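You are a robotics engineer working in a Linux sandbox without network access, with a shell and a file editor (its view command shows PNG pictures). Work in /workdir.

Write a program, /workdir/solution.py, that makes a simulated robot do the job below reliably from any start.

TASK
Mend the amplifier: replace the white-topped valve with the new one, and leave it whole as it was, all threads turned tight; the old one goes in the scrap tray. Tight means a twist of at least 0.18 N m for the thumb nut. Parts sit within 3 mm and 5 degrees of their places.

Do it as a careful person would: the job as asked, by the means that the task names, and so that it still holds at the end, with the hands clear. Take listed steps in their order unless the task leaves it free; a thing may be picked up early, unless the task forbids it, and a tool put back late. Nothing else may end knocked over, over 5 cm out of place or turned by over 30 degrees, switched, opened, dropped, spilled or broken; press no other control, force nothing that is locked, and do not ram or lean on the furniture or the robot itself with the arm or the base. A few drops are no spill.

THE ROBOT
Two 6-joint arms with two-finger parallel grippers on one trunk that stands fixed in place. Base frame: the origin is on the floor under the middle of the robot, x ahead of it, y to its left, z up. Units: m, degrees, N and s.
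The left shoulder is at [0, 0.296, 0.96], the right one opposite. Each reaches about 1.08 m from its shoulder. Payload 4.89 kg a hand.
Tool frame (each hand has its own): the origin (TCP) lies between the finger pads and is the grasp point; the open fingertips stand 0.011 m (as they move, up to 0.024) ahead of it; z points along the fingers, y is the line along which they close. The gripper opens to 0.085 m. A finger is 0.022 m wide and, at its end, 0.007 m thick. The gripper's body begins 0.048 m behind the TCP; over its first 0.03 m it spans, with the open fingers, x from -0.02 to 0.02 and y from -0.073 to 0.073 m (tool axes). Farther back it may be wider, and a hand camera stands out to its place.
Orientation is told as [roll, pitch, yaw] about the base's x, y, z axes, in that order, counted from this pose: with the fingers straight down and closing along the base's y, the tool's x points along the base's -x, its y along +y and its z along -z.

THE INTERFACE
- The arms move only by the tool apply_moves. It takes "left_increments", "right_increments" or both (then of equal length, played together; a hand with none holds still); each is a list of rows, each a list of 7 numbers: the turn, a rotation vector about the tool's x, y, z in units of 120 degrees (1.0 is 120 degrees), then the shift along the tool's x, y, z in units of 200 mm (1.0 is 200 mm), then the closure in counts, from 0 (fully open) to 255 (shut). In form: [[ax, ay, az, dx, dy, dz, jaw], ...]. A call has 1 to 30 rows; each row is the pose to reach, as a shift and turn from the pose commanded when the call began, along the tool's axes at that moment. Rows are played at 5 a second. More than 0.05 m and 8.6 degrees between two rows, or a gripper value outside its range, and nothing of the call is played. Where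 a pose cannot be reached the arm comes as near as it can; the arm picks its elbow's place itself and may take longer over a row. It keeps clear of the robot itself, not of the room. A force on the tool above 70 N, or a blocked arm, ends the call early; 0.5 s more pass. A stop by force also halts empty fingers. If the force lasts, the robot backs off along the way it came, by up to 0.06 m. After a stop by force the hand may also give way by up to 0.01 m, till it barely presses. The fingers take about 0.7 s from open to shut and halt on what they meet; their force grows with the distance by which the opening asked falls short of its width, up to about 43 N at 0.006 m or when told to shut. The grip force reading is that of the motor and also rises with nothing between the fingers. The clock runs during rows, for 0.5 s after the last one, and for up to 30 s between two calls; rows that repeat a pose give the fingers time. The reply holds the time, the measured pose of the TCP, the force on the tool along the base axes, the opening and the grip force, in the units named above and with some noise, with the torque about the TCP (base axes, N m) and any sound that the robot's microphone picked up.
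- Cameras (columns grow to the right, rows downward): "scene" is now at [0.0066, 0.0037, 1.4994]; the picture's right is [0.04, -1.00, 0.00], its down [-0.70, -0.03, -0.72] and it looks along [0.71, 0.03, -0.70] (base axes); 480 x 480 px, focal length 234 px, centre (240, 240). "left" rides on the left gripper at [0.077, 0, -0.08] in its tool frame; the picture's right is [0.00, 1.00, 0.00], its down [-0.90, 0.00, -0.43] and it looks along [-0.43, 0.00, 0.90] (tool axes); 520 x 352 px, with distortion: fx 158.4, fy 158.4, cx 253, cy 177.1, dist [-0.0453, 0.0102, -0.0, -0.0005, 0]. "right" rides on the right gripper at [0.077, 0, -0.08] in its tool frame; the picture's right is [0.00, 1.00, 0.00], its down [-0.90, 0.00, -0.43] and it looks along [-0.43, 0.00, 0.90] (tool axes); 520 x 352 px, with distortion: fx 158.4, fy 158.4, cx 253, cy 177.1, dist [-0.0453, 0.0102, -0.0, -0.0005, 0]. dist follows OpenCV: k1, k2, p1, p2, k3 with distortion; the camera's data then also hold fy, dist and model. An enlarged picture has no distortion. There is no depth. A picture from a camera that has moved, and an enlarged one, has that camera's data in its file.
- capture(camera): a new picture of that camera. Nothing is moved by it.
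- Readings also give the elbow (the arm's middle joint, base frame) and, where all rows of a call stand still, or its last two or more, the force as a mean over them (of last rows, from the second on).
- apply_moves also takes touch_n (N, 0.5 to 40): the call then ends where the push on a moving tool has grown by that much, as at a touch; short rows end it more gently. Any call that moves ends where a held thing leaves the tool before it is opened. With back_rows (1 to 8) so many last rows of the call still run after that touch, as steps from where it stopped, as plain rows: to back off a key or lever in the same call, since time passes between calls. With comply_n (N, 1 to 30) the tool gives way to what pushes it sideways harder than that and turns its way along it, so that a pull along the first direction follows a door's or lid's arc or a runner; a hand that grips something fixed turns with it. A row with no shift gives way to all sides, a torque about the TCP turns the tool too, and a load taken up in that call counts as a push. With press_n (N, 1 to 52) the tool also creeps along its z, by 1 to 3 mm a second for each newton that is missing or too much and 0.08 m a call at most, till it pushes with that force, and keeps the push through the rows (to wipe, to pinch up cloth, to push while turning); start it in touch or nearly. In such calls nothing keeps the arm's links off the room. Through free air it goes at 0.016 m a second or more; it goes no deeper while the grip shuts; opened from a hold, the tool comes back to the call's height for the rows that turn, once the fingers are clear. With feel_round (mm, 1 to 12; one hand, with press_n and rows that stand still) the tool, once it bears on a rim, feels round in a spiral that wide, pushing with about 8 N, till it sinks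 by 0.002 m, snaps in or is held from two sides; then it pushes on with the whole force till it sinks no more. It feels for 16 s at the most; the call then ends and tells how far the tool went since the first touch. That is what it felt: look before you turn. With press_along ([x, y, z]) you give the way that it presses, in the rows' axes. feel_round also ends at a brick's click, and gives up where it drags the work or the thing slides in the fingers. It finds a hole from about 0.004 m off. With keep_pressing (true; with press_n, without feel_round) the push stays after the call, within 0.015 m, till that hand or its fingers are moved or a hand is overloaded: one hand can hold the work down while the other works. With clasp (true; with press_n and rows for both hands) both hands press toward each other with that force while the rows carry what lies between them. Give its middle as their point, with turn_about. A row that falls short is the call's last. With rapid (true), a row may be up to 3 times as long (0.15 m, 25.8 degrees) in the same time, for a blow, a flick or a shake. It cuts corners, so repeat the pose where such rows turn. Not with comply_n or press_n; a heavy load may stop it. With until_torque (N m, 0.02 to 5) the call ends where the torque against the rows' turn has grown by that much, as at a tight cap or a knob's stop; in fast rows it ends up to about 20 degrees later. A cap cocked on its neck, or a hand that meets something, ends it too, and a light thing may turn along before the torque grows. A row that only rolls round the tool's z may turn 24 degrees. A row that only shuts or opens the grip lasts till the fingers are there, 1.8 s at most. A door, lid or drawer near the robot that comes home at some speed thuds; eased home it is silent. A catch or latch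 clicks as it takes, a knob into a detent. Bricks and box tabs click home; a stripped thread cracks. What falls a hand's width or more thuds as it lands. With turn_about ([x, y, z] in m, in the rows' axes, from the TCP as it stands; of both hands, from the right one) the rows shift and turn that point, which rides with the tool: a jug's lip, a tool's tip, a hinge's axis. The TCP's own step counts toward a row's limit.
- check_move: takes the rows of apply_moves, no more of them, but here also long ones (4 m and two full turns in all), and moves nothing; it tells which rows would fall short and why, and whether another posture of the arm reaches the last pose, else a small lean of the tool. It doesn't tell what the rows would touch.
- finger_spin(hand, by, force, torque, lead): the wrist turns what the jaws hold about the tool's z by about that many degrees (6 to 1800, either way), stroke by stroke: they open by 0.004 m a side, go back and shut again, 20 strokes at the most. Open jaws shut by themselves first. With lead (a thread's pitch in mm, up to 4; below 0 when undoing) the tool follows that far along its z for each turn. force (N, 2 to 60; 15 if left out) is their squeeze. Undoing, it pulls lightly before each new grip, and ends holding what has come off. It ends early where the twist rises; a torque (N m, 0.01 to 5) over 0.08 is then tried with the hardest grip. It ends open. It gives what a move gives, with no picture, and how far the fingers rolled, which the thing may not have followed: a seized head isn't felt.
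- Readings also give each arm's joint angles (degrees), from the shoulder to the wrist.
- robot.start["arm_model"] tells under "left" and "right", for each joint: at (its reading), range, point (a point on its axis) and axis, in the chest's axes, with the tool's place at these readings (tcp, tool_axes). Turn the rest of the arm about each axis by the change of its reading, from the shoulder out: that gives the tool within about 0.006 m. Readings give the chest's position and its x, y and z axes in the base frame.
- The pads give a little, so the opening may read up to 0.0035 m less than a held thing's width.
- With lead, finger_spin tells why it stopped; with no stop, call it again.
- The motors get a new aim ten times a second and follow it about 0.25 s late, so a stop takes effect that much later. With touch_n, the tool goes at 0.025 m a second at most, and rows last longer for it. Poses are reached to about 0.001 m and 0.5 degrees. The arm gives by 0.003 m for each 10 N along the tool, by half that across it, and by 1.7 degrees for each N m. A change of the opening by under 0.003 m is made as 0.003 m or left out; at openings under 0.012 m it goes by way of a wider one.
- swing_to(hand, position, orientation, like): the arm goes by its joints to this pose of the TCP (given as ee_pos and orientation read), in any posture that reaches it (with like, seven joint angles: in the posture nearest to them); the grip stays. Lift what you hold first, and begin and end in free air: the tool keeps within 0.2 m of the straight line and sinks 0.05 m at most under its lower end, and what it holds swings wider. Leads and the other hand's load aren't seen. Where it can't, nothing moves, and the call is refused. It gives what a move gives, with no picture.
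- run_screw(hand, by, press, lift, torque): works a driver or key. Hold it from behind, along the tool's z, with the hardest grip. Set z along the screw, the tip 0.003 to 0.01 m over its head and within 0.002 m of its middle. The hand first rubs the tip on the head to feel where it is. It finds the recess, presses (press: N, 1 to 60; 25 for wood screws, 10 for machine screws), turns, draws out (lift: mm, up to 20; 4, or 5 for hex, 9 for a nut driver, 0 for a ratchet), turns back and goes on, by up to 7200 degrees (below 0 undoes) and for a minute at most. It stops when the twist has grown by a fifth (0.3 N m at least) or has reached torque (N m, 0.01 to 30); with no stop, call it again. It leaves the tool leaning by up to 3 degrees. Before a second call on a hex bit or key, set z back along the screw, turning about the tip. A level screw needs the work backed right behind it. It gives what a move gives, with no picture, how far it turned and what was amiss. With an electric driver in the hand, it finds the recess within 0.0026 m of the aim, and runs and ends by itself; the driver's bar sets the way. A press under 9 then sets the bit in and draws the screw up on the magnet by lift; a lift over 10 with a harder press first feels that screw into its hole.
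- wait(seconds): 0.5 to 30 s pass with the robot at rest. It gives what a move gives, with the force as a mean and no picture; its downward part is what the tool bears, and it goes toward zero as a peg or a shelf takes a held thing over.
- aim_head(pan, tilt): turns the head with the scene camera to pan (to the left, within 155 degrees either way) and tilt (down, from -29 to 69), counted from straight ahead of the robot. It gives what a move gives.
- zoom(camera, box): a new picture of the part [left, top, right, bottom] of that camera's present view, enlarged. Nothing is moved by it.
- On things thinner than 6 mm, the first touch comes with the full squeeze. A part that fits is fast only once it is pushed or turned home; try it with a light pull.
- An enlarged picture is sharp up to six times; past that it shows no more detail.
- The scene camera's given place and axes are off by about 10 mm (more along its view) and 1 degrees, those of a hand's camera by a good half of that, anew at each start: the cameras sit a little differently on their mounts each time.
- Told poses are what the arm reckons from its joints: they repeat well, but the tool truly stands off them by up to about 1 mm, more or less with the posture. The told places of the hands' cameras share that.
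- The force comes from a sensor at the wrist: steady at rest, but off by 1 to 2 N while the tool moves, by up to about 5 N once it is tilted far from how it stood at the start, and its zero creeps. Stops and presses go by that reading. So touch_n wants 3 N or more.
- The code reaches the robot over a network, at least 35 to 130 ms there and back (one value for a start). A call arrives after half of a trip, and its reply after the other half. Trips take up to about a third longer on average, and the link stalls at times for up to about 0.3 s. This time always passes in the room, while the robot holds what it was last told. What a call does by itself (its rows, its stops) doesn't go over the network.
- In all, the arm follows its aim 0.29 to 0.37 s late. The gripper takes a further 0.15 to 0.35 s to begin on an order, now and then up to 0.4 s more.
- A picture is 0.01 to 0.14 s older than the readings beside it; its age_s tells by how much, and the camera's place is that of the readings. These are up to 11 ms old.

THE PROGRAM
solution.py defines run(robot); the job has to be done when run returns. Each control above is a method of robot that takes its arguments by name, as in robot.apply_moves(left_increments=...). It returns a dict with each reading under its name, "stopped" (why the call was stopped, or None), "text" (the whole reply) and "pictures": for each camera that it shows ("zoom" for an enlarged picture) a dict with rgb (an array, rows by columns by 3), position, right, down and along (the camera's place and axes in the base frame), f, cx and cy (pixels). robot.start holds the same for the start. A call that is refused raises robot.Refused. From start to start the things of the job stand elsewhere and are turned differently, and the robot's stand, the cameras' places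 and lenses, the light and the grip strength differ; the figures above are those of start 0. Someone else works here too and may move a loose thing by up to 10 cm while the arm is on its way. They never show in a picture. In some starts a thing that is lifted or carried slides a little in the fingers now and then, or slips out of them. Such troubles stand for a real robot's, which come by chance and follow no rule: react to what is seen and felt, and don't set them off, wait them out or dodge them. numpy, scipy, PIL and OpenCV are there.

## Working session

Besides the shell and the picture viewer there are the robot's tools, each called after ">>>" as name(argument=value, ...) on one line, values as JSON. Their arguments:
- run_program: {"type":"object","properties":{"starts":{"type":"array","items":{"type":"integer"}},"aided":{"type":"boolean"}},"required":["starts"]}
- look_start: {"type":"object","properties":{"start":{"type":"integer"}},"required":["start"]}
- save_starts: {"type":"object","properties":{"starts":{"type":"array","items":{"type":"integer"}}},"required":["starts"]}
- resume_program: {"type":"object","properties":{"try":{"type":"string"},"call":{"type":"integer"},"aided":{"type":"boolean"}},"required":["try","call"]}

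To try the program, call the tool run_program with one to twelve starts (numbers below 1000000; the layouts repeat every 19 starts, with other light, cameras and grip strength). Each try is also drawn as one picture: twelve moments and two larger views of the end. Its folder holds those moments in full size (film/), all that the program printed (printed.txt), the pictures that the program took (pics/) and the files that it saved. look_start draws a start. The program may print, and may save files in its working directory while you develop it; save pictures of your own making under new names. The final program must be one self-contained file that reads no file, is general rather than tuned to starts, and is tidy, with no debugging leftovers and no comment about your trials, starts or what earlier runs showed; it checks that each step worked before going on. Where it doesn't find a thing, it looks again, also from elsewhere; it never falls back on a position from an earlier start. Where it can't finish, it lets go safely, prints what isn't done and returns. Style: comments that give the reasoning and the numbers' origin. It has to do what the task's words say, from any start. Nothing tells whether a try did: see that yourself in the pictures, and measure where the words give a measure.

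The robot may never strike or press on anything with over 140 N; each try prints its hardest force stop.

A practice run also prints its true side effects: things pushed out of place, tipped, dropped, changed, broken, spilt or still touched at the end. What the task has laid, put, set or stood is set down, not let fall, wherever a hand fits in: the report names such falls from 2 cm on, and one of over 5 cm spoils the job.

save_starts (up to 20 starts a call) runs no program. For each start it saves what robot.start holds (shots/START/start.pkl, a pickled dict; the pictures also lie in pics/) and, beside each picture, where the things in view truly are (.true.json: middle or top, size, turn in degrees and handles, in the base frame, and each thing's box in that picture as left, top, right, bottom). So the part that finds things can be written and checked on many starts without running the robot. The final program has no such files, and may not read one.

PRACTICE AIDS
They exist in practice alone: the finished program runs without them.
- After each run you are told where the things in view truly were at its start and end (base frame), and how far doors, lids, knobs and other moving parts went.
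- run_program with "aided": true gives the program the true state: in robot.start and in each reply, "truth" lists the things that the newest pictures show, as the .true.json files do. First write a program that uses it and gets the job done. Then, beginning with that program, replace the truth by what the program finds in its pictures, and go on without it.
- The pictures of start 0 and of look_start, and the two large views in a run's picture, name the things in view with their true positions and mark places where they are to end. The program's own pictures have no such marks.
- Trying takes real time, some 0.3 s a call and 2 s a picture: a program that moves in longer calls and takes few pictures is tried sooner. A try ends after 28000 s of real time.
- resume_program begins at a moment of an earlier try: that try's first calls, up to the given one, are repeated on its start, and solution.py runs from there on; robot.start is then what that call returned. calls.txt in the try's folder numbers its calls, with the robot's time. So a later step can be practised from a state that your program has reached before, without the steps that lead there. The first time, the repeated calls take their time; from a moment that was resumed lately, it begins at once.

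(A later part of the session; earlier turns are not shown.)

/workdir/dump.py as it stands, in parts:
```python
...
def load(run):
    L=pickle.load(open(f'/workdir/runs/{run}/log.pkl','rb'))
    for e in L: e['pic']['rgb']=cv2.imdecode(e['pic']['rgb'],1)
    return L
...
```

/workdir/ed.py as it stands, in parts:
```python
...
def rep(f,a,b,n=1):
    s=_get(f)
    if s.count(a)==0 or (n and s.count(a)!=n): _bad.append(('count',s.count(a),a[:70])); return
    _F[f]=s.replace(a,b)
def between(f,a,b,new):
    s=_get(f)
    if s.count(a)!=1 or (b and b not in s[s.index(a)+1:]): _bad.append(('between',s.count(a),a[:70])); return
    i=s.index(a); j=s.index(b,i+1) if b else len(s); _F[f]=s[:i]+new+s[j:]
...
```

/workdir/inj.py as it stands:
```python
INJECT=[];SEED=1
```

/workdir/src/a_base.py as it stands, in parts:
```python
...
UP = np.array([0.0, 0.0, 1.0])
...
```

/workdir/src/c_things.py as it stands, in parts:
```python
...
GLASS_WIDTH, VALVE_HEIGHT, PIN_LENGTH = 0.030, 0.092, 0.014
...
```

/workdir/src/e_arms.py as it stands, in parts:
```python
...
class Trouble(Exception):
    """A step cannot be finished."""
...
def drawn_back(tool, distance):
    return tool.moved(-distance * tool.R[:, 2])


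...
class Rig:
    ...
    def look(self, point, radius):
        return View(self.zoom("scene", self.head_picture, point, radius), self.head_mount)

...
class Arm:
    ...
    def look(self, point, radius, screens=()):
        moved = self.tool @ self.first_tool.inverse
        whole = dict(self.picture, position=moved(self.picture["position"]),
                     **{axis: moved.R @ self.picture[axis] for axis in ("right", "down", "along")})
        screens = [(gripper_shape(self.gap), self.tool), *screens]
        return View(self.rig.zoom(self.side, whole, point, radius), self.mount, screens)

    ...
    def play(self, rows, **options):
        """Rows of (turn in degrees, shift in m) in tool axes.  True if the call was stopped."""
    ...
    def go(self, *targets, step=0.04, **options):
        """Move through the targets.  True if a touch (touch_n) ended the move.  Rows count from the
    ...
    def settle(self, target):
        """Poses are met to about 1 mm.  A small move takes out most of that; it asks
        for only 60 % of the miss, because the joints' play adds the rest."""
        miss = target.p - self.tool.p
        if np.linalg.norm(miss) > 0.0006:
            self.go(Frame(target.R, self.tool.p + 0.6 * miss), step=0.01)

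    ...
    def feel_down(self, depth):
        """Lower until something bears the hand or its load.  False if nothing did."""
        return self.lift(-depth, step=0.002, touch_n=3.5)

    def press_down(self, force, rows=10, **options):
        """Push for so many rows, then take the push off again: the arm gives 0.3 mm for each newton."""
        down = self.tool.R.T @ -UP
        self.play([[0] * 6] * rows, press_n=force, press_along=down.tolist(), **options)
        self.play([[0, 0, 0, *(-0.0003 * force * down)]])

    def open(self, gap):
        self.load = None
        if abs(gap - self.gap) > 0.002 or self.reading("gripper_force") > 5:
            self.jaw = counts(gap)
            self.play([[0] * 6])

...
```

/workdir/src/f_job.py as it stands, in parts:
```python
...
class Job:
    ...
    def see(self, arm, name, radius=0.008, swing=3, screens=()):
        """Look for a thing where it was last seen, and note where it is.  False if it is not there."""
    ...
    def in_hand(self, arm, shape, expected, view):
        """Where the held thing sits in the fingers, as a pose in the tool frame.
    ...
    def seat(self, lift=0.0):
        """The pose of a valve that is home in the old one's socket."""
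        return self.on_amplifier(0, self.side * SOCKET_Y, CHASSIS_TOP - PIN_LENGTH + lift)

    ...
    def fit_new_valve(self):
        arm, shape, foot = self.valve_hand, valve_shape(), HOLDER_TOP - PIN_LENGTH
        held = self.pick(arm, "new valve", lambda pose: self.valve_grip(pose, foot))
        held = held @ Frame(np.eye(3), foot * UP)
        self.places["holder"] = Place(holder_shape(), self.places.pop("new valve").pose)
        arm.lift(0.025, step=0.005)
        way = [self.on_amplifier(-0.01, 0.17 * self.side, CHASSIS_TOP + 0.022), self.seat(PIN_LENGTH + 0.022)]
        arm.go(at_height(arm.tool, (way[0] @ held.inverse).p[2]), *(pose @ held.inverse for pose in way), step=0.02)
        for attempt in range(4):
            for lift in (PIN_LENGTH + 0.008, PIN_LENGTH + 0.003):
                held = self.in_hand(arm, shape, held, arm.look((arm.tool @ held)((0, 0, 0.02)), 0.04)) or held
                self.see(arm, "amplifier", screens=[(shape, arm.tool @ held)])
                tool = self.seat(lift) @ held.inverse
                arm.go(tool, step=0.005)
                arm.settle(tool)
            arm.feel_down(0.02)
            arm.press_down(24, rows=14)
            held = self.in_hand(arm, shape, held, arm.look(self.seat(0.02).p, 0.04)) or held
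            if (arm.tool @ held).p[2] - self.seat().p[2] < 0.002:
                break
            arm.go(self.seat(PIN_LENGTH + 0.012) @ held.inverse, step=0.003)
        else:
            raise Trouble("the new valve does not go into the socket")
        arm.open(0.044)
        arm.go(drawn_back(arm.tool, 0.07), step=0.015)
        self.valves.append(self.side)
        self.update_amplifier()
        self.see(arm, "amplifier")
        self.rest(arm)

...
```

```bash
cd /workdir && sed -n 330,640p src/f_job.py
```

```text
            pose = Frame.standing(np.r_[starts[0].p[:2], self.bench], starts[0].yaw)
            pose = fit(views, shape, pose, ((0.02, 0.02, 0.002), (0, 0, 10)), starts, calibrate=True).pose
            if min(judge(view, shape, pose) for view in views) > SURE:
                self.places["amplifier"], self.bench, arm.calibrated = Place(shape, pose), pose.p[2], True
        return arm.calibrated

    def ensure_calibrated(self, arm, stations):
        for _ in range(3):
            if arm.calibrated or self.calibrate(arm, stations):
                return
            arm.mount[:] = 0
            self.find_again(arm, "amplifier")
        raise Trouble(f"the {arm.side} camera does not see the amplifier")

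    def bare_wood(self, arm, points):
        """Which points of the bench show plain wood, from over the amplifier's one end or the other."""
        amplifier, bare = self.on_amplifier(), np.zeros(points.shape[:2], bool)
        near = (np.abs(amplifier.inverse(points)[..., :2]) < (0.08, 0.22)).all(-1)
        arm.open(SLIM)
        ahead = Frame.standing(amplifier.p, bearing(amplifier.p))
        for side in (1, -1):
            with suppress(Trouble):
                self.overlook(arm, ahead((0.07, 0.15 * side, 0)), ahead.yaw)
            view = arm.look(amplifier.p, 1.0, self.places.values())
            colours = sample(view.smooth, view.project(points))
            tone, shown = tones(colours), view.shows(points.reshape(-1, 3)).reshape(near.shape)
            if (shown & near).any():
                wood = np.median(tone[shown & near], axis=0)
                warm = tone[..., 1:].sum(-1) > 0.72 * wood[1:].sum()    # the grey floor has under half of wood's warmth
                plain = ((tone - wood) / (-0.9, 0.35, 0.45) < 1).all(-1)    # not dark, red or yellow
                bleached = colours[..., 0] > 0.85 * np.percentile(view.smooth[..., 0], 99.9)    # in a lamp's pool
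                bare |= shown & plain & (warm | bleached)
        return cv2.medianBlur(bare.astype(np.uint8), 5)

    def choose_spots(self):
        """Choose where the cage and the nut will wait: on bare wood, well away from its edges,
        near the amplifier, within reach, and not where the valves will be carried."""
        arm, amplifier, cell = self.top_hand, self.on_amplifier(), 0.005
        ticks = np.arange(-100, 101) * cell
        local = np.stack(np.meshgrid(ticks, ticks, [0.0], indexing="ij"), -1)[:, :, 0]
        margin = cv2.distanceTransform(self.bare_wood(arm, amplifier(local)), cv2.DIST_L2, 5) * cell
        for x, y, _ in (amplifier.inverse(self.places[name].pose.p) for name in ("tray", "new valve")):
            for t in np.linspace(0.3, 1, 8):
                margin = np.minimum(margin, np.hypot(local[..., 0] - t * x, local[..., 1] - t * y) - 0.07)

        # An upright hand reaches 0.83 m from its shoulder, and a waiting thing may be pushed 0.1 m further.
        beyond = np.linalg.norm((amplifier(local) - arm.pivots[0])[..., :2], axis=-1) - 0.73
        cost = np.linalg.norm(local, axis=-1) + 2 * np.maximum(beyond, 0)

        def best(room, yaws, grip_of):
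            """room(yaw) maps the distance to the nearest obstacle; more than 6 cm is of no use."""
            options = [(cost[i, j] + abs(yaw) / 2000 - 8 * min(free[i, j], 0.06), i, j, yaw)
                       for yaw in yaws for free in [room(yaw)] for i, j in 4 * np.argwhere(free[::4, ::4] > 0.02)]
            for _, i, j, yaw in sorted(options)[:400]:
                pose = amplifier @ Frame.standing(local[i, j], yaw)
                (grasp, *_), _, gap = grip_of(pose)
                if self.room_for(grasp, gap) > 0.04 and arm.reaches(at_height(grasp, self.bench + TRAVEL), grasp):
                    return pose
            raise Trouble("there is no free place on the bench")

        def room_for_cage(yaw):             # 7 cm more towards the robot: if it topples, it must not go off the bench
            def room(front):
                outward = heading(bearing(amplifier.p) - amplifier.yaw)
                shifts = np.round((np.outer((-0.06, 0, 0.06), heading(yaw + 90)) + front * outward) / cell).astype(int)
                return np.min([np.roll(margin, shift[:2], (0, 1)) for shift in shifts], 0) - CAGE_WIDTH / 2
            return np.minimum(room(0), np.maximum(room(0.07), 0.021))

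        self.cage_spot = best(room_for_cage, range(-90, 91, 15), self.cage_grip)
        from_cage = np.abs(self.cage_spot.inverse(amplifier(local))[..., :2]) - (CAGE_WIDTH / 2, CAGE_LENGTH / 2)
        from_cage = np.linalg.norm(np.maximum(from_cage, 0), axis=-1)
        self.nut_spot = best(lambda yaw: np.minimum(margin, from_cage) - NUT_WIDTH / 2, [0], self.nut_grip)

    # ---- the thumb nut

    def nut_grip(self, pose):
        """Across its rim, with the fingertips 1.5 mm over what it lies on.  A nut that is not
        upright is best taken with a lean, from the side where the hand can turn it upright."""
        if 12 < pose.tilt < 168:
            tips, leans = bearing(pose.R[:, 2]), (0, 15, 30, -15, -30) if pose.tilt < 60 else (30, 15, 0, -15, -30)
            ways = [(yaw, lean) for yaw in (tips + 180, tips) for lean in leans]
        else:
            ways = [(yaw, 30) for yaw in SIDEWAYS if pose.tilt > 90]
            ways += [(self.on_amplifier().yaw + yaw, lean) for lean in (0, 15, -15, 30, -30) for yaw in ALL_ROUND]
        rise, grasps = knurl_rise(pose.tilt), []
        for yaw, lean in ways:
            # A leaning pad's corner, 11 mm off its middle, is lowest.  It is brought up to 6 mm
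            # nearer to a flat nut's middle, or else the pads' ends would squeeze the nut out.
            sine, cosine = np.sin(np.radians(lean)), np.cos(np.radians(lean))
            aside = 0.012 * sine * abs(pose.R[2, 2])
            depth = (rise - 0.0015 - (0.011 - abs(aside)) * abs(sine)) / cosine
            tool = hand_at(pose(KNURL_MIDDLE), yaw, lean, fingertip(NUT_WIDTH) - depth)
            grasps.append(tool.moved(-aside * tool.R[:, 0]))
        return Grip(grasps, NUT_WIDTH, NUT_OPEN)

    def stand_round_nut(self, arm, post):
        """Stand the open fingers round the nut on the post, at a height felt on the cage's top."""
        arm.open(0.042)
        tool = hand_at(post.p + (fingertip(0.042) + 0.008) * UP, post.yaw)
        arm.go(tool, step=0.005, touch_n=5)
        arm.settle(tool)
        if not arm.feel_down(0.016):
            raise Trouble("the cage's top is not where it was seen")
        top = arm.tool.p[2] - fingertip(arm.gap)
        if abs(top - post.p[2]) > 0.004:
            raise Trouble("the fingers do not get round the nut")
        arm.go(at_height(tool, top + NUT_GRIP))
        return top

    def stroke_start(self, arm, centre, wrist):
        """Wind the open hand back, and bring it onto the post's axis again."""
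        arm.open(NUT_WIDTH + 0.011)
        arm.wind(wrist)
        arm.settle(hand_at(centre, orientation_of(arm.tool)[2]))

    def is_threaded(self, arm):
        """Pull lightly: a nut on its thread holds the hand, a free one comes along."""
        before = arm.tool
        held = arm.lift(0.010, step=0.002, touch_n=4)
        return held and arm.tool.p[2] - before.p[2] < 0.005

    def take_off_nut(self):
        arm = self.top_hand
        for _ in range(4):
            post = self.on_amplifier(z=CHASSIS_TOP + CAGE_HEIGHT)
            self.travel(arm, hand_at(post.p + 0.06 * UP, post.yaw))
            view = arm.look(post.p, 0.05)
            match = locate(view, nut_shape(GREY), post, 0.008, 0)
            if match.score > SURE:
                break
            self.find_again(arm, "amplifier")
        else:
            raise Trouble("the nut is not to be seen on the cage")
        top = self.stand_round_nut(arm, match.pose)
        self.bench = top - CHASSIS_TOP - CAGE_HEIGHT
        self.unscrew_nut(arm, np.r_[match.pose.p[:2], top + NUT_GRIP])

    def unscrew_nut(self, arm, centre):
        """The open fingers stand round the nut, with the TCP at the centre."""
        try:
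            for _ in range(14):             # about 7 turns, 9 strokes, bring it off
                self.stroke_start(arm, centre, STROKE / 2)
                if not arm.close_on(NUT_WIDTH):
                    raise Trouble("the nut is not between the fingers")
                arm.roll(-STROKE, -PITCH * STROKE / 360)
                self.nut_home = self.mark(Frame.standing(centre - NUT_GRIP * UP, orientation_of(arm.tool)[2]))
                if not self.is_threaded(arm):
                    break
            else:
                raise Trouble("the nut does not come off")
            self.update_amplifier()
            self.park_nut(arm, Frame(TOOL_DOWN, (0, 0, NUT_GRIP - 0.005)))
        except Slipped:
            self.update_amplifier()
            self.find_nut(arm)
            self.put_nut_aside(arm)

    def nut_is_cornered(self, arm):
        """True if the cage leaves the fingers no room round a nut that fell beside it."""
        grasps = self.nut_grip(self.places["nut"].pose).tools
        return self.caged and not any(self.can_grasp(arm, "nut", grasp, NUT_OPEN, room=0.003) for grasp in grasps)

    def put_nut_aside(self, arm):
        """Bring a fallen nut to its spot, unless it lies well where it is or has to wait for the cage to go."""
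        for _ in range(5):
            pose = self.places["nut"].pose
            clear = cage_shape().distance(self.cage_spot.inverse(pose.p[None])) > NUT_WIDTH
            if pose.tilt < 12 and pose.p[2] < self.bench + 0.01 and clear:
                return
            if self.nut_is_cornered(arm) and pose.p[2] < self.bench + CHASSIS_TOP + 0.03:
                return
            try:
                self.park_nut(arm, self.pick(arm, "nut", self.nut_grip))
            except Slipped:
                self.find_nut(arm)
        raise Trouble("the nut cannot be laid aside")

    def park_nut(self, arm, held):
        """Lay the held nut on its spot, collar down.  Near the bench the hand can lean only from
        -60 to 30 degrees, so a nut that is upside down is first stood on its rim."""
        upright = np.degrees(np.arctan2(-held.R[0, 2], -held.R[2, 2]))      # the lean that would set it upright
        leans = [lean for lean in wrap(upright + np.array([90, -90, 180])) if -67 < lean < 37]
        flat = -85 < upright < 55 or not leans                              # from 25 degrees it drops flat by itself
        lean, knurl = np.clip(upright if flat else leans[0], -60, 30), held(KNURL_MIDDLE)
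        yaws = self.on_amplifier().yaw + ALL_ROUND if abs(lean) < 10 else SIDEWAYS
        tools = [hand_at(self.nut_spot.p + 0.024 * UP, yaw, lean) for yaw in yaws]
        tools = [tool.moved(-tool.R @ knurl) for tool in tools]
        if not flat:                        # it has to be taken up again from the right side
            tools = [tool for tool in tools
                     if self.can_grasp(arm, "nut", self.nut_grip(tool @ held).tools[0], NUT_OPEN)] or tools
        self.carry_nut(arm, self.best_grasp(arm, "nut", tools, NUT_OPEN, 0.06))
        foot = np.r_[self.set_down(arm, held).p[:2], self.bench]
        self.places["nut"] = Place(nut_shape(WOOD), Frame.standing(foot, 0))
        if abs(upright) > 10:
            self.find_nut(arm)

    def carry_nut(self, arm, tool):
        """To and from the post it goes along the cage and over the chassis' end, not over the
        narrow gap before the transformers, from which no fingers could get it back."""
        ends = [self.on_amplifier().inverse(p) for p in (arm.tool.p, tool.p)]
        inner, outer = sorted(ends, key=lambda p: np.hypot(*p[:2]))
        via = [self.on_amplifier(0, np.copysign(0.135, outer[1])).p] * int(abs(inner[1]) < 0.12 < abs(outer[1]))
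        self.carry(arm, tool, POST_TOP + 0.008 + fingertip(NUT_WIDTH) if span(*ends) > 0.05 else 0.07, via)

    def leads_to_nut(self, arm):
        """It lies on the bench, the chassis or the cage: at a point just over one of these that shows as
        brass from all sides, most likely near the hand.  Or else it is where the bench has changed."""
        near, yaw, views = arm.tool.p, self.on_amplifier().yaw, []
        arm.open(SLIM)
        for shift in ((0, 0, 0), (0.08, 0.12, 0), (0.08, -0.12, 0)):
            with suppress(Trouble):
                self.overlook(arm, near + shift, yaw)
                views.append(arm.look(near, 1.0, self.others("nut")))
        ticks = np.arange(-0.5, 0.5, 0.004)
        levels = self.bench + np.array([0, CHASSIS_TOP] + [CHASSIS_TOP + CAGE_HEIGHT] * self.caged)
        points = np.stack(np.meshgrid(near[0] + ticks, near[1] + ticks, levels + 0.01), -1)
        for voters in [views] + [[view] for view in views]:     # a gleam may hide the colour from all sides but one
            votes = sum((view.votes_for_brass(points.reshape(-1, 3)) for view in voters), np.zeros(points.size // 3))
            votes = votes.reshape(points.shape[:3])
            around = cv2.GaussianBlur(np.maximum(votes, 0), (0, 0), 8)      # only small patches count
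            votes = cv2.GaussianBlur(votes, (0, 0), 2) - around
            votes = (votes > 0.2) * (votes + 3 - 4 * np.linalg.norm((points - near)[..., :2], axis=-1))
            yield from peaks(points, votes, 0.03, 2 * len(voters))
        yield from self.changes(arm, "nut", NUT_WIDTH)

    def find_nut(self, arm):
        """Two near views of each lead tell whether the nut is there, and how it lies."""
        shape, tried = nut_shape().plain(), []
        for point in self.leads_to_nut(arm):
            if any(np.linalg.norm(point - other) < 0.012 for other in tried):
                continue
            tried.append(point)
            guesses = [Frame.standing(point + (knurl_rise(tilt) - 0.01) * UP, way) @ tipped(tilt, KNURL_MIDDLE)
                       for tilt in (0, 25, 50, 70, 90, 110, 130, 155, 180)
                       for way in range(0, 360, 20 if tilt % 180 else 360)]
            views = self.look_round(arm, point, 0.045, "nut")
            masks = [view.only_brass() for view in views]
            found = resolve(views, shape, guesses, 0.02, self.bench, Frame(TOOL_DOWN, 2 * KNURL_MIDDLE), masks)
            if found.quality > FITS:
                self.places["nut"] = Place(shape, found.pose)
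                return
        raise Trouble("the nut is not to be seen")

    def put_nut_back(self):
        arm = self.top_hand
        for _ in range(10):
            if self.nut_is_cornered(arm):
                self.take_off_cage()
                self.put_cage_back()
            try:
                held = self.pick(arm, "nut", self.nut_grip)
                if held.R[2, 2] > -0.98:    # not upright and square in the fingers: lay it so and take it anew
                    self.park_nut(arm, held)
                    continue
                del self.places["nut"]
                self.start_nut(arm, held)
                centre = self.recall(self.nut_home).p + (NUT_GRIP + 0.0005) * UP
                if self.run_nut_down(arm, centre) and self.nut_is_down(arm, centre):
                    return self.rest(arm)
                self.unscrew_nut(arm, centre)   # it is cocked, or has not taken the thread
            except Slipped:
                self.find_nut(arm)
        raise Trouble("the nut does not go onto the post")

    def start_nut(self, arm, held):
        """Bring the nut to the post, with the wrist wound back, and turn it until the thread takes."""
        post = at_height(self.recall(self.nut_home), self.bench + POST_TOP)
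        over = hand_at(post.p + (NUT_GRIP + 0.008) * UP, post.yaw)
        self.carry_nut(arm, over)
        for _ in range(4):
            held = self.in_hand(arm, nut_shape().plain(), held, arm.look(arm.tool(held.p), 0.03)) or held
            tool = hand_at(post.p, orientation_of(arm.tool)[2])
            tool = tool.moved(0.003 * UP - tool.R @ held.p)
            arm.go(tool, step=0.005)
            arm.settle(tool)
            arm.feel_down(0.014)
            for _ in range(2):              # about the nut's own axis, which allows only short rows
                arm.roll(STROKE / 2, step=8, press_n=4, until_torque=0.2, turn_about=[*held.p[:2].tolist(), 0])
            if self.is_threaded(arm):
                return
            arm.feel_down(0.014)
            if arm.tool(held.p)[2] < post.p[2] - 0.0025:    # safe on the post's plain tip: grip it further round
                self.stroke_start(arm, arm.tool.p, 0)
                arm.close_on(NUT_WIDTH)
            arm.lift(0.012)
            arm.wind(-STROKE / 2)
        raise Trouble("the nut does not take the thread")

    def run_nut_down(self, arm, centre):
        """Long strokes until it binds, then the wrist's own tightening.  True if it took the full twist."""
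        for _ in range(14):
            self.stroke_start(arm, centre, -STROKE / 2)
            if not arm.close_on(NUT_WIDTH):
                raise Slipped("the nut is no longer on the post")
            if arm.roll(STROKE, PITCH * STROKE / 360, until_torque=0.2):
                self.stroke_start(arm, centre, -60)
                if arm.tighten(TIGHT, PITCH):
                    return True
        return False

    def nut_is_down(self, arm, centre):
        """Feel with the fingertips that the nut's top is no higher than it is when it bears on the cage."""
        arm.open(NUT_OPEN)
        round_nut = arm.tool
        arm.lift(NUT_HEIGHT + 0.01)
        arm.open(0.014)
        arm.feel_down(0.02)
        down = arm.tool.p[2] - fingertip(arm.gap) < centre[2] - NUT_GRIP + NUT_HEIGHT + 0.002
        arm.lift(0.01)
        arm.open(NUT_OPEN)
        if not down:
            arm.go(round_nut, step=0.005)
```

```bash
cd /workdir && sed -n 640,921p src/f_job.py; cat ed.py; python3 - <<'E'
import pickle
L=pickle.load(open('/workdir/runs/049_start121/log.pkl','rb'))
for e in L:
    if e['kind']=='move' and any('heard' in x for x in e['extra']): print(e['tag'],e['extra'],list(e['read'].keys()))
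E
```

```text
            arm.go(round_nut, step=0.005)
        return down

    # ---- the cage

    def cage_grip(self, pose):
        """From the face that is uppermost, first the way round that winds the wrist less.  A cage that has
        to be turned by 90 degrees is best taken with a lean of 30, from the face that is to come up."""
        face, unwound, tools = upper_face(pose), bearing(pose.p - self.top_hand.pivots[0]), []
        if face[0]:                         # too tall to span: the fingertips go between the bars
            closing, point = np.array([0, 1, 0]), face * CAGE_WIDTH / 2 + BARS_MIDDLE * UP
            width, gap = BAR_PITCH + BAR_WIDTH, BARS_OPEN
        else:
            closing, point = np.array([1, 0, 0]), (face * (0, CAGE_LENGTH, CAGE_HEIGHT) + CAGE_HEIGHT * UP) / 2
            width, gap = CAGE_WIDTH, CAGE_OPEN
        # Off its middle, or with another lean, only where something is in the way or it is out of reach.
        ways = [(0, 0), (0, 0.035), (0, -0.035)] if face[2] > 0 else [(30, 0), (0, 0)]
        for lean, shift in ways + [(15, 0), (-15, 0), (-30, 0)]:
            sine, cosine, both = np.sin(np.radians(lean)), np.cos(np.radians(lean)), []
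            # Between the bars, the pads' lower corners go 7 mm deep: further back the fingers are too thick.
            ahead = fingertip(gap) - (0.007 - 0.011 * abs(sine)) / cosine if face[0] else CAGE_GRIP - CAGE_HEIGHT
            for y in (closing, -closing):
                along = -cosine * face - sine * np.cross(face, y)
                both.append(pose @ Frame(np.c_[np.cross(y, along), y, along], point - ahead * along + (0, shift, 0)))
            both = [tool for tool in both if lean < 30 or tool.R[:, 0] @ pose.R[:, 2] > -0.7]   # not from the rim
            tools += sorted(both, key=lambda tool: abs(wrap(orientation_of(tool)[2] - unwound)))
        return Grip(tools, width, gap)

    def pick_cage(self, arm):
        if self.caged:
            seated = Frame(np.eye(3), CHASSIS_TOP * UP)
            self.cage_held = self.pick(arm, "amplifier", lambda pose: self.cage_grip(pose @ seated), 0.07) @ seated
            self.cage_home, self.caged = self.mark(self.on_amplifier() @ seated), False
            self.update_amplifier()
        else:
            self.cage_held = self.pick(arm, "cage", self.cage_grip, 0.07)
            del self.places["cage"]
        return self.cage_held

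    def take_off_cage(self):
        arm = self.top_hand
        for _ in range(7):
            try:
                self.park_cage(arm, self.pick_cage(arm))
            except Slipped:
                self.find_cage(arm)
            pose = self.places["cage"].pose
            if pose.tilt < 4 and pose.p[2] < self.bench + 0.005 and span(pose.p, self.cage_spot.p) < 0.05:
                self.put_nut_aside(arm)
                return self.rest(arm)
        raise Trouble("the cage cannot be stood aside")

    def park_cage(self, arm, held):
        """Set the held cage on its spot: as near to upright as the hand's lean allows (-60 to 30 degrees
        near the bench), and turned as little from the plan as the arm allows.  One that does not
        come upright is, if that can be, so turned that it can be taken again from the right side."""
        def is_possible(pose):
            room = min(shape.distance(at.inverse(pose(CAGE_BODY))) for shape, at in self.others("cage"))
            return room > 0.012 and self.can_grasp(arm, "cage", pose @ held.inverse, arm.opening)

        def is_handy(pose):
            (tool, *_), _, gap = self.cage_grip(pose)
            return pose.tilt < 1 or self.can_grasp(arm, "cage", tool, gap)

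        yaws = self.cage_spot.yaw + np.array(sorted(ALL_ROUND, key=lambda yaw: abs(wrap(yaw, 180))))
        for tilt in ((0, 0), (0, 90), (0, -90), (90, 0), (-90, 0), (180, 0)):
            poses = [cage_shape().resting(self.cage_spot.p + 0.015 * UP, yaw, *tilt) for yaw in yaws]
            camera_side, _, fingers = (poses[0] @ held.inverse).R[2]        # how steeply they point up
            poses = list(filter(is_possible, poses)) if fingers < -0.4 and camera_side > -0.6 else []
            if poses:
                break
        else:
            raise Trouble("there is no room to set the cage down")
        self.carry_cage(arm, next(filter(is_handy, poses), poses[0]) @ held.inverse, held)
        self.places["cage"] = self.cage_on_bench(self.set_down(arm, held))

    def cage_on_bench(self, pose):
        """The cage lying flat on the bench, on the face that is lowest in the pose."""
        face = upper_face(pose)
        shape = cage_shape(WOOD) if face[2] > 0 else fallen_cage_shape()
        axes, rise = turn(np.cross(pose.R @ face, UP)) @ pose.R, np.abs(face) @ (shape.bounds[1] - shape.middle)
        return Place(shape, Frame(axes, np.r_[pose(shape.middle)[:2], self.bench + rise] - axes @ shape.middle))

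    def carry_cage(self, arm, tool, held):
        """It is high only while it passes over the post and a valve; then it goes down a slope past
        the chassis' end, and it never goes nearer to the bench's edge than it must.  If it slips
        out, it then neither falls far nor tumbles off the bench."""
        amplifier = self.on_amplifier()
        inner, outer = sorted((arm.tool, tool), key=lambda end: span(end(held.p), amplifier.p))
        (_, y0, _), (x1, y1, _) = (amplifier.inverse(end(held.p)) for end in (inner, outer))
        tilt = max((end @ held).tilt for end in (inner, outer))
        if abs(y0) < 0.02 and abs(y1) > 0.19 and tilt < 5:
            way = [at_height(inner, self.bench + CAGE_CARRY)] * 2
            # At these two corners its end is 9 mm past the valve, and 23 mm past the chassis.
            for y, z in ((0.145, CAGE_CARRY), (0.225, CAGE_GRIP + 0.07)):
                way.append(Frame(inner.R, amplifier((max(x1 * y / abs(y1), 0.025), y * np.sign(y1), z))))
            way.append(at_height(outer, way[-1].p[2]))
            arm.go(*way[::-1 if inner is tool else 1], tool, step=0.025)
        elif y0 * y1 > 0 and abs(y0) > 0.2:
            self.carry(arm, tool, tool.p[2] - self.bench + 0.05)
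        else:
            self.carry(arm, tool, CAGE_CARRY + CAGE_LENGTH / 2 * np.sin(np.radians(min(tilt, 30))))

    def find_cage(self, arm):
        """It is where the bench has changed or, on the amplifier, under where it was last."""
        shape = fallen_cage_shape()
        last = self.places.pop("cage").pose if "cage" in self.places else arm.tool @ self.cage_held
        points, post, under = self.changes(arm, "cage", 0.08), self.on_amplifier().p, last(shape.middle)
        points = [under, post, *points] if span(under, post) < 0.13 else [*points, under, post]
        arm.open(SLIM)
        for _ in range(8):
            point = points.pop(0) if points else post
            found = self.make_out_cage(arm, point, span(point, post) < 0.2)
            if found.quality > CAGE_FITS:
                break
            if found.quality > FITS and span(found.pose(shape.middle), point) > 0.02:   # look again, straight at it
                points.insert(0, found.pose(shape.middle))
        else:
            raise Trouble("the cage is not to be seen")
        ends = found.pose, found.pose @ Frame.standing((0, 0, 0), 180)
        pose = max(ends, key=lambda end: np.trace(last.R.T @ end.R))        # alike: take it to have turned the less
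        flat = self.cage_on_bench(pose)
        error = flat.pose.inverse @ pose    # within 4 degrees and 6 mm, the bench is the better measure
        turned, shifted = np.degrees(turn_of(error.R)), error(shape.middle) - shape.middle
        level = np.linalg.norm(turned) < 4 and np.linalg.norm(shifted) < 0.006
        self.places["cage"] = flat if level else Place(shape, pose)

    def make_out_cage(self, arm, point, on_top):
        """The best fit to two near views of a point.  On top of the amplifier it mostly hangs on the post."""
        def lying(point, ways):
            return [shape.resting(np.r_[point[:2], self.bench + level], yaw, *tilt) for level, yaw, tilt in ways]

        def best_of(guesses, radius):       # the pale chassis has like edges, so it has to be dark there
            return resolve(views, shape, guesses, radius, self.bench, Frame(TOOL_DOWN, CAGE_HEIGHT * UP),
                           detailed=fallen_cage_shape(True), plausible=lambda pose: views[0].is_dark(pose(CAGE_BODY)))

        shape, middle = fallen_cage_shape(), np.r_[point[:2], self.bench + (POST_TOP + 0.005 if on_top else 0.04)]
        views = self.look_round(arm, middle, 0.16, "cage", (0.29, 0.26) if on_top else (0.26,))
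        tilts = [(roll, 0) for roll in (0, 25, 50, 70, 90, 115, 180)] + [(0, 25), (0, 50), (0, 90), (90, 25), (90, -25)]
        ways = list(product((0, CHASSIS_TOP, 0.1) if on_top else (0,), range(0, 360, 12), tilts))
        if on_top:                          # so near the camera, a guess must be right to 10 mm in height
            yaws = self.on_amplifier().yaw + np.arange(-20, 21, 10)
            ways += product(np.arange(0.025, 0.14, 0.015), yaws, ((0, 0), (12, 0), (-12, 0), (0, 12), (0, -12)))
        found = best_of(lying(point, ways), 0.07)
        if 0 < found.quality < CAGE_FITS:   # a poor fit still tells its place and its long axis
            point, yaw = found.pose(shape.middle), bearing(found.pose.R[:, 1]) - 90
            tilts = product(range(0, 360, 15), range(-45, 46, 15))
            guesses = lying(point, product(np.arange(0, 0.12, 0.015) if on_top else (0,), [yaw], tilts))
            guesses = [guess for guess in guesses if abs(guess(shape.middle)[2] - point[2]) < 0.06] or guesses
            found = max(found, best_of(guesses, 0.04), key=lambda entry: entry.support)
        return found

    def put_cage_back(self):
        arm = self.top_hand
        for _ in range(6):
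            try:
                if self.seat_cage(arm):
                    return
            except Slipped:
                self.find_cage(arm)
        raise Trouble("the cage does not go onto its pins")

    def seat_cage(self, arm):
        self.overlook(arm, self.on_amplifier().p, self.on_amplifier().yaw)
        self.watch(arm, "amplifier")
        held = self.pick_cage(arm)
        if held.R[2, 2] > -0.98:            # it had fallen over, and is not held from its top
            self.park_cage(arm, held)
            return False
        home = self.recall(self.cage_home)

        def hold_at(height, **options):
            nonlocal held
            held = self.in_hand(arm, cage_shape().plain(), held, arm.look(arm.tool.p, 0.08)) or held
            tool = home.moved(height * UP) @ held.inverse
            if not arm.go(tool, step=0.005, touch_n=5):
                arm.settle(tool)

        clear = POST_TOP - CHASSIS_TOP + 0.015
        self.carry_cage(arm, home.moved(clear * UP) @ held.inverse, held)
        hold_at(clear - 0.005)
        for _ in range(3):
            hold_at(0.02)
            arm.feel_down(0.03)
            arm.press_down(8)
            if (arm.tool @ held).p[2] - home.p[2] < 0.003:
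                break
        else:
            raise Trouble("the cage does not go onto its pins")
        arm.release()
        arm.lift(0.07, step=0.015)
        self.caged = True
        self.update_amplifier()
        self.watch(arm, "amplifier")
        return True

    # ---- the valves

    def valve_grip(self, pose, foot=0.0):
        """From the side of its key dot, turned away from the post: by 15 degrees, or by more
        if it stands in its holder (foot) with something beside it."""
        skews, gap = ((15, 25, 35), 0.05) if foot else ((15,), 0.044)
        point = pose((0, 0, foot + VALVE_GRIP))
        tools = [hand_at(point, pose.yaw - self.side * skew, VALVE_LEAN, PINCH) for skew in skews]
        return Grip(tools, GLASS_WIDTH, gap)

    def seat(self, lift=0.0):
        """The pose of a valve that is home in the old one's socket."""
        return self.on_amplifier(0, self.side * SOCKET_Y, CHASSIS_TOP - PIN_LENGTH + lift)

    def white_side(self, arm):
        """Which socket holds the white-topped valve: 1 for the left one, -1 for the right one.  The other
        top is a dark mirror with a few gleams, so the darkest fifths of the two are compared."""
        top = np.mgrid[-8:9:4, -8:9:4, 80:81].reshape(3, -1).T * MM + (0, 0, CHASSIS_TOP - PIN_LENGTH)
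        for yaw in (0, 60, -60, 0):
            view = arm.look(self.on_amplifier(z=0.1).p, 0.08)
            left, right = (np.percentile(view.colours(self.on_amplifier(y=y)(top)), 20) for y in (SOCKET_Y, -SOCKET_Y))
            if max(left, right) > 1.5 * min(left, right):
                return 1 if left > right else -1
            self.overlook(arm, self.on_amplifier().p, self.on_amplifier().yaw + yaw)
            self.watch(arm, "amplifier")
        raise Trouble("neither valve has a white top")

    def scrap_old_valve(self):
        arm = self.valve_hand
        stations = [(-15, 0.10, 0.22, 20), (-60, 0.10, 0.22, 35), (20, 0.10, 0.22, 35), (-15, 0.09, 0.17, 35)]
        if not arm.calibrated:
            self.ensure_calibrated(arm, stations)
        else:
            self.overlook(arm, self.on_amplifier().p, self.on_amplifier().yaw)
            self.watch(arm, "amplifier")
        self.side = self.white_side(arm)
        self.valves.remove(self.side)
        self.update_amplifier()
        self.places["old valve"] = Place(valve_shape(WHITE), self.seat())
        self.see(arm, "amplifier")
        held = self.pick(arm, "old valve", self.valve_grip)
        del self.places["old valve"]
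        arm.lift(0.034, step=0.003)
        self.lay_in_tray(arm, held)

    def lay_in_tray(self, arm, held):
        """Turn the valve level and lay it down lengthwise, so that it does not fall over."""
        def laying(slope, skew):            # it rests on its base or on its pins
            tray, sine, cosine = self.places["tray"].pose, np.sin(np.radians(slope)), np.cos(np.radians(slope))
            rise = TRAY_FLOOR + max(0.016 * cosine + (VALVE_GRIP - PIN_LENGTH) * sine, VALVE_GRIP * sine)
            point = tray.p + (VALVE_GRIP - VALVE_HEIGHT / 2) * cosine * heading(tray.yaw + skew) + rise * UP
            return hand_at(point, tray.yaw + skew, VALVE_LEAN - 90 + slope, PINCH)

        # A far tray is reached only with the valve sloping or askew; at 90 degrees it is stood on its pins.
        skews = [end + skew for skew in (0, 10, -10, 20, -20, 30, -30) for end in (180, 0)]
        for _ in range(4):
            for slope, skew in product((3, 15, 27, 90), skews):
                aim, yaw = laying(slope, skew), orientation_of(arm.tool)[2]
                way = [at_height(arm.tool, self.bench + 0.19),
                       hand_at(np.r_[(arm.tool.p + aim.p)[:2] / 2, self.bench + 0.2], yaw, slope / 3),
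                       at_height(aim, self.bench + 0.17), aim.moved(0.04 * UP)]
                if arm.reaches(*way, aim.moved(-0.02 * UP)):
                    break
            else:
                raise Trouble("the tray is out of reach")
            arm.go(*way, step=0.025)
            seen = self.watch(arm, "tray", radius=0.015, swing=5, screens=[(valve_shape(), arm.tool @ held)])
            if seen and span(aim.p, laying(slope, skew).p) < 0.010:
                break
        else:
            raise Trouble("the tray is not to be seen")
        arm.feel_down(0.05)
        arm.open(0.044)
        arm.lift(0.1, step=0.02)
        if not self.tray_is_filled(arm):
            raise Slipped("the old valve is not in the tray")

    def tray_is_filled(self, arm):
        """A valve covers a fifth of the tray's floor, and is far less red (0.2 against 2)."""
        tray = self.places["tray"].pose
        points = tray(np.mgrid[-60:61:3, -42:43:3, 15:16].reshape(3, -1).T * MM)
        view = arm.look(tray.p, 0.1)
        red = tones(view.colours(points))[view.shows(points), 1]
        return (red < 0.8).sum() > 0.03 * len(points)

    def fit_new_valve(self):
import sys,atexit
_F={}; _bad=[]
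def _get(f):
    if f not in _F: _F[f]=open('/workdir/src/'+f).read()
    return _F[f]
def rep(f,a,b,n=1):
    s=_get(f)
    if s.count(a)==0 or (n and s.count(a)!=n): _bad.append(('count',s.count(a),a[:70])); return
    _F[f]=s.replace(a,b)
def between(f,a,b,new):
    s=_get(f)
    if s.count(a)!=1 or (b and b not in s[s.index(a)+1:]): _bad.append(('between',s.count(a),a[:70])); return
    i=s.index(a); j=s.index(b,i+1) if b else len(s); _F[f]=s[:i]+new+s[j:]
def _end():
    import os
    if _bad: print('NOT APPLIED',_bad,flush=True); os._exit(1)
    for f,s in _F.items(): open('/workdir/src/'+f,'w').write(s)
atexit.register(_end)
scrap_old_valve ['heard: pop'] ['stopped', 'time_s', 'left_ee_pos', 'left_orientation', 'left_ft_force', 'left_ft_torque', 'left_finger_gap', 'left_gripper_force', 'left_joint angles', 'left_elbow', 'right_ee_pos', 'right_orientation', 'right_ft_force', 'right_ft_torque', 'right_finger_gap', 'right_gripper_force', 'right_joint angles', 'right_elbow', 'chest position', 'chest axes', 'head pan, tilt', "left joints allow a turn about the tool's z of", "right joints allow a turn about the tool's z of", 'left_mean force', 'right_mean force', 'stopped in row 8 (right hand)', 'stopped in row 3 (right hand)', 'stopped in row 4 (right hand)', 'stopped in row 9 (right hand)', 'stopped in row 10 (right hand)', 'heard']
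fit_new_valve ['heard: snap'] ['stopped', 'time_s', 'left_ee_pos', 'left_orientation', 'left_ft_force', 'left_ft_torque', 'left_finger_gap', 'left_gripper_force', 'left_joint angles', 'left_elbow', 'right_ee_pos', 'right_orientation', 'right_ft_force', 'right_ft_torque', 'right_finger_gap', 'right_gripper_force', 'right_joint angles', 'right_elbow', 'chest position', 'chest axes', 'head pan, tilt', "left joints allow a turn about the tool's z of", "right joints allow a turn about the tool's z of", 'left_mean force', 'right_mean force', 'stopped in row 8 (right hand)', 'stopped in row 3 (right hand)', 'stopped in row 4 (right hand)', 'stopped in row 9 (right hand)', 'stopped in row 10 (right hand)', 'heard', 'stopped in row 22 (left hand)', 'stopped in row 6 (left hand)']
```

```bash
cd /workdir && grep -n "PIN_LENGTH =\|CHASSIS_TOP =\|PIN_LENGTH,.*=" src/*.py | head; cat > p1.py <<'E'
from ed import *
rep('e_arms.py','''        """Push for so many rows, then take the push off again: the arm gives 0.3 mm for each newton."""
        down = self.tool.R.T @ -UP
        self.play([[0] * 6] * rows, press_n=force, press_along=down.tolist(), **options)
        self.play([[0, 0, 0, *(-0.0003 * force * down)]])
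''','''        """Push for so many rows, then take the push off again: the arm gives 0.3 mm for each newton.
        True if something was heard to snap in."""
        down = self.tool.R.T @ -UP
        self.play([[0] * 6] * rows, press_n=force, press_along=down.tolist())
        snapped = "snap" in str(self.rig.readings.get("heard"))
        self.play([[0, 0, 0, *(-0.0003 * force * down)]])
        return snapped
''')
rep('e_arms.py','def press_down(self, force, rows=10, **options):','def press_down(self, force, rows=10):')
between('f_job.py','''        for attempt in range(4):
            for lift in (PIN_LENGTH + 0.008''','''        arm.open(0.044)
        arm.go(drawn_back(arm.tool, 0.07), step=0.015)
        self.valves.append''','''        for _ in range(5):
            for lift in (PIN_LENGTH + 0.008, PIN_LENGTH + 0.003):
                held = self.in_hand(arm, shape, held, arm.look((arm.tool @ held)((0, 0, 0.02)), 0.04)) or held
                self.see(arm, "amplifier", screens=[(shape, arm.tool @ held)])
                tool = self.seat(lift) @ held.inverse
                arm.go(tool, step=0.005)
                arm.settle(tool)
            arm.feel_down(0.02)
            # A push fit takes up to 30 N, and friction adds to that.  The harder pushes are
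            # given only to a valve whose pins are in their holes, not standing on the rims.
            for force in (24, 33, 40):
                snapped = arm.press_down(force, rows=14)
                held = self.in_hand(arm, shape, held, arm.look(self.seat(0.02).p, 0.04)) or held
                proud = (arm.tool @ held).p[2] - self.seat().p[2]
                home = proud < (0.004 if snapped else 0.0015)
                if home or proud > PIN_LENGTH - 0.004:
                    break
            if home:
                break
            arm.go(self.seat(PIN_LENGTH + 0.012) @ held.inverse, step=0.003)
        else:
            raise Trouble("the new valve does not go into the socket")
''')
E
python3 p1.py; grep -n "press_down" src/*.py; python3 build.py inj.py dev.py; python3 - <<'E'
import pickle
L=pickle.load(open('/workdir/runs/049_start121/log.pkl','rb'))
print([repr(e['read'].get('heard')) for e in L if e['kind']=='move' and any('heard' in x for x in e['extra'])])
E
```

```text
src/c_things.py:17:GLASS_WIDTH, VALVE_HEIGHT, PIN_LENGTH = 0.030, 0.092, 0.014
src/e_arms.py:210:    def press_down(self, force, rows=10):
src/f_job.py:824:            arm.press_down(8)
src/f_job.py:940:                snapped = arm.press_down(force, rows=14)
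2006 lines
["'pop'", "'snap'"]
```

```bash
cd /workdir && cat > p1.py <<'E'
from ed import *
rep('f_job.py','if home or proud > PIN_LENGTH - 0.004:','if home or proud > 0.6 * PIN_LENGTH:')
E
python3 p1.py; python3 build.py inj.py dev.py
```

```text
2006 lines
```

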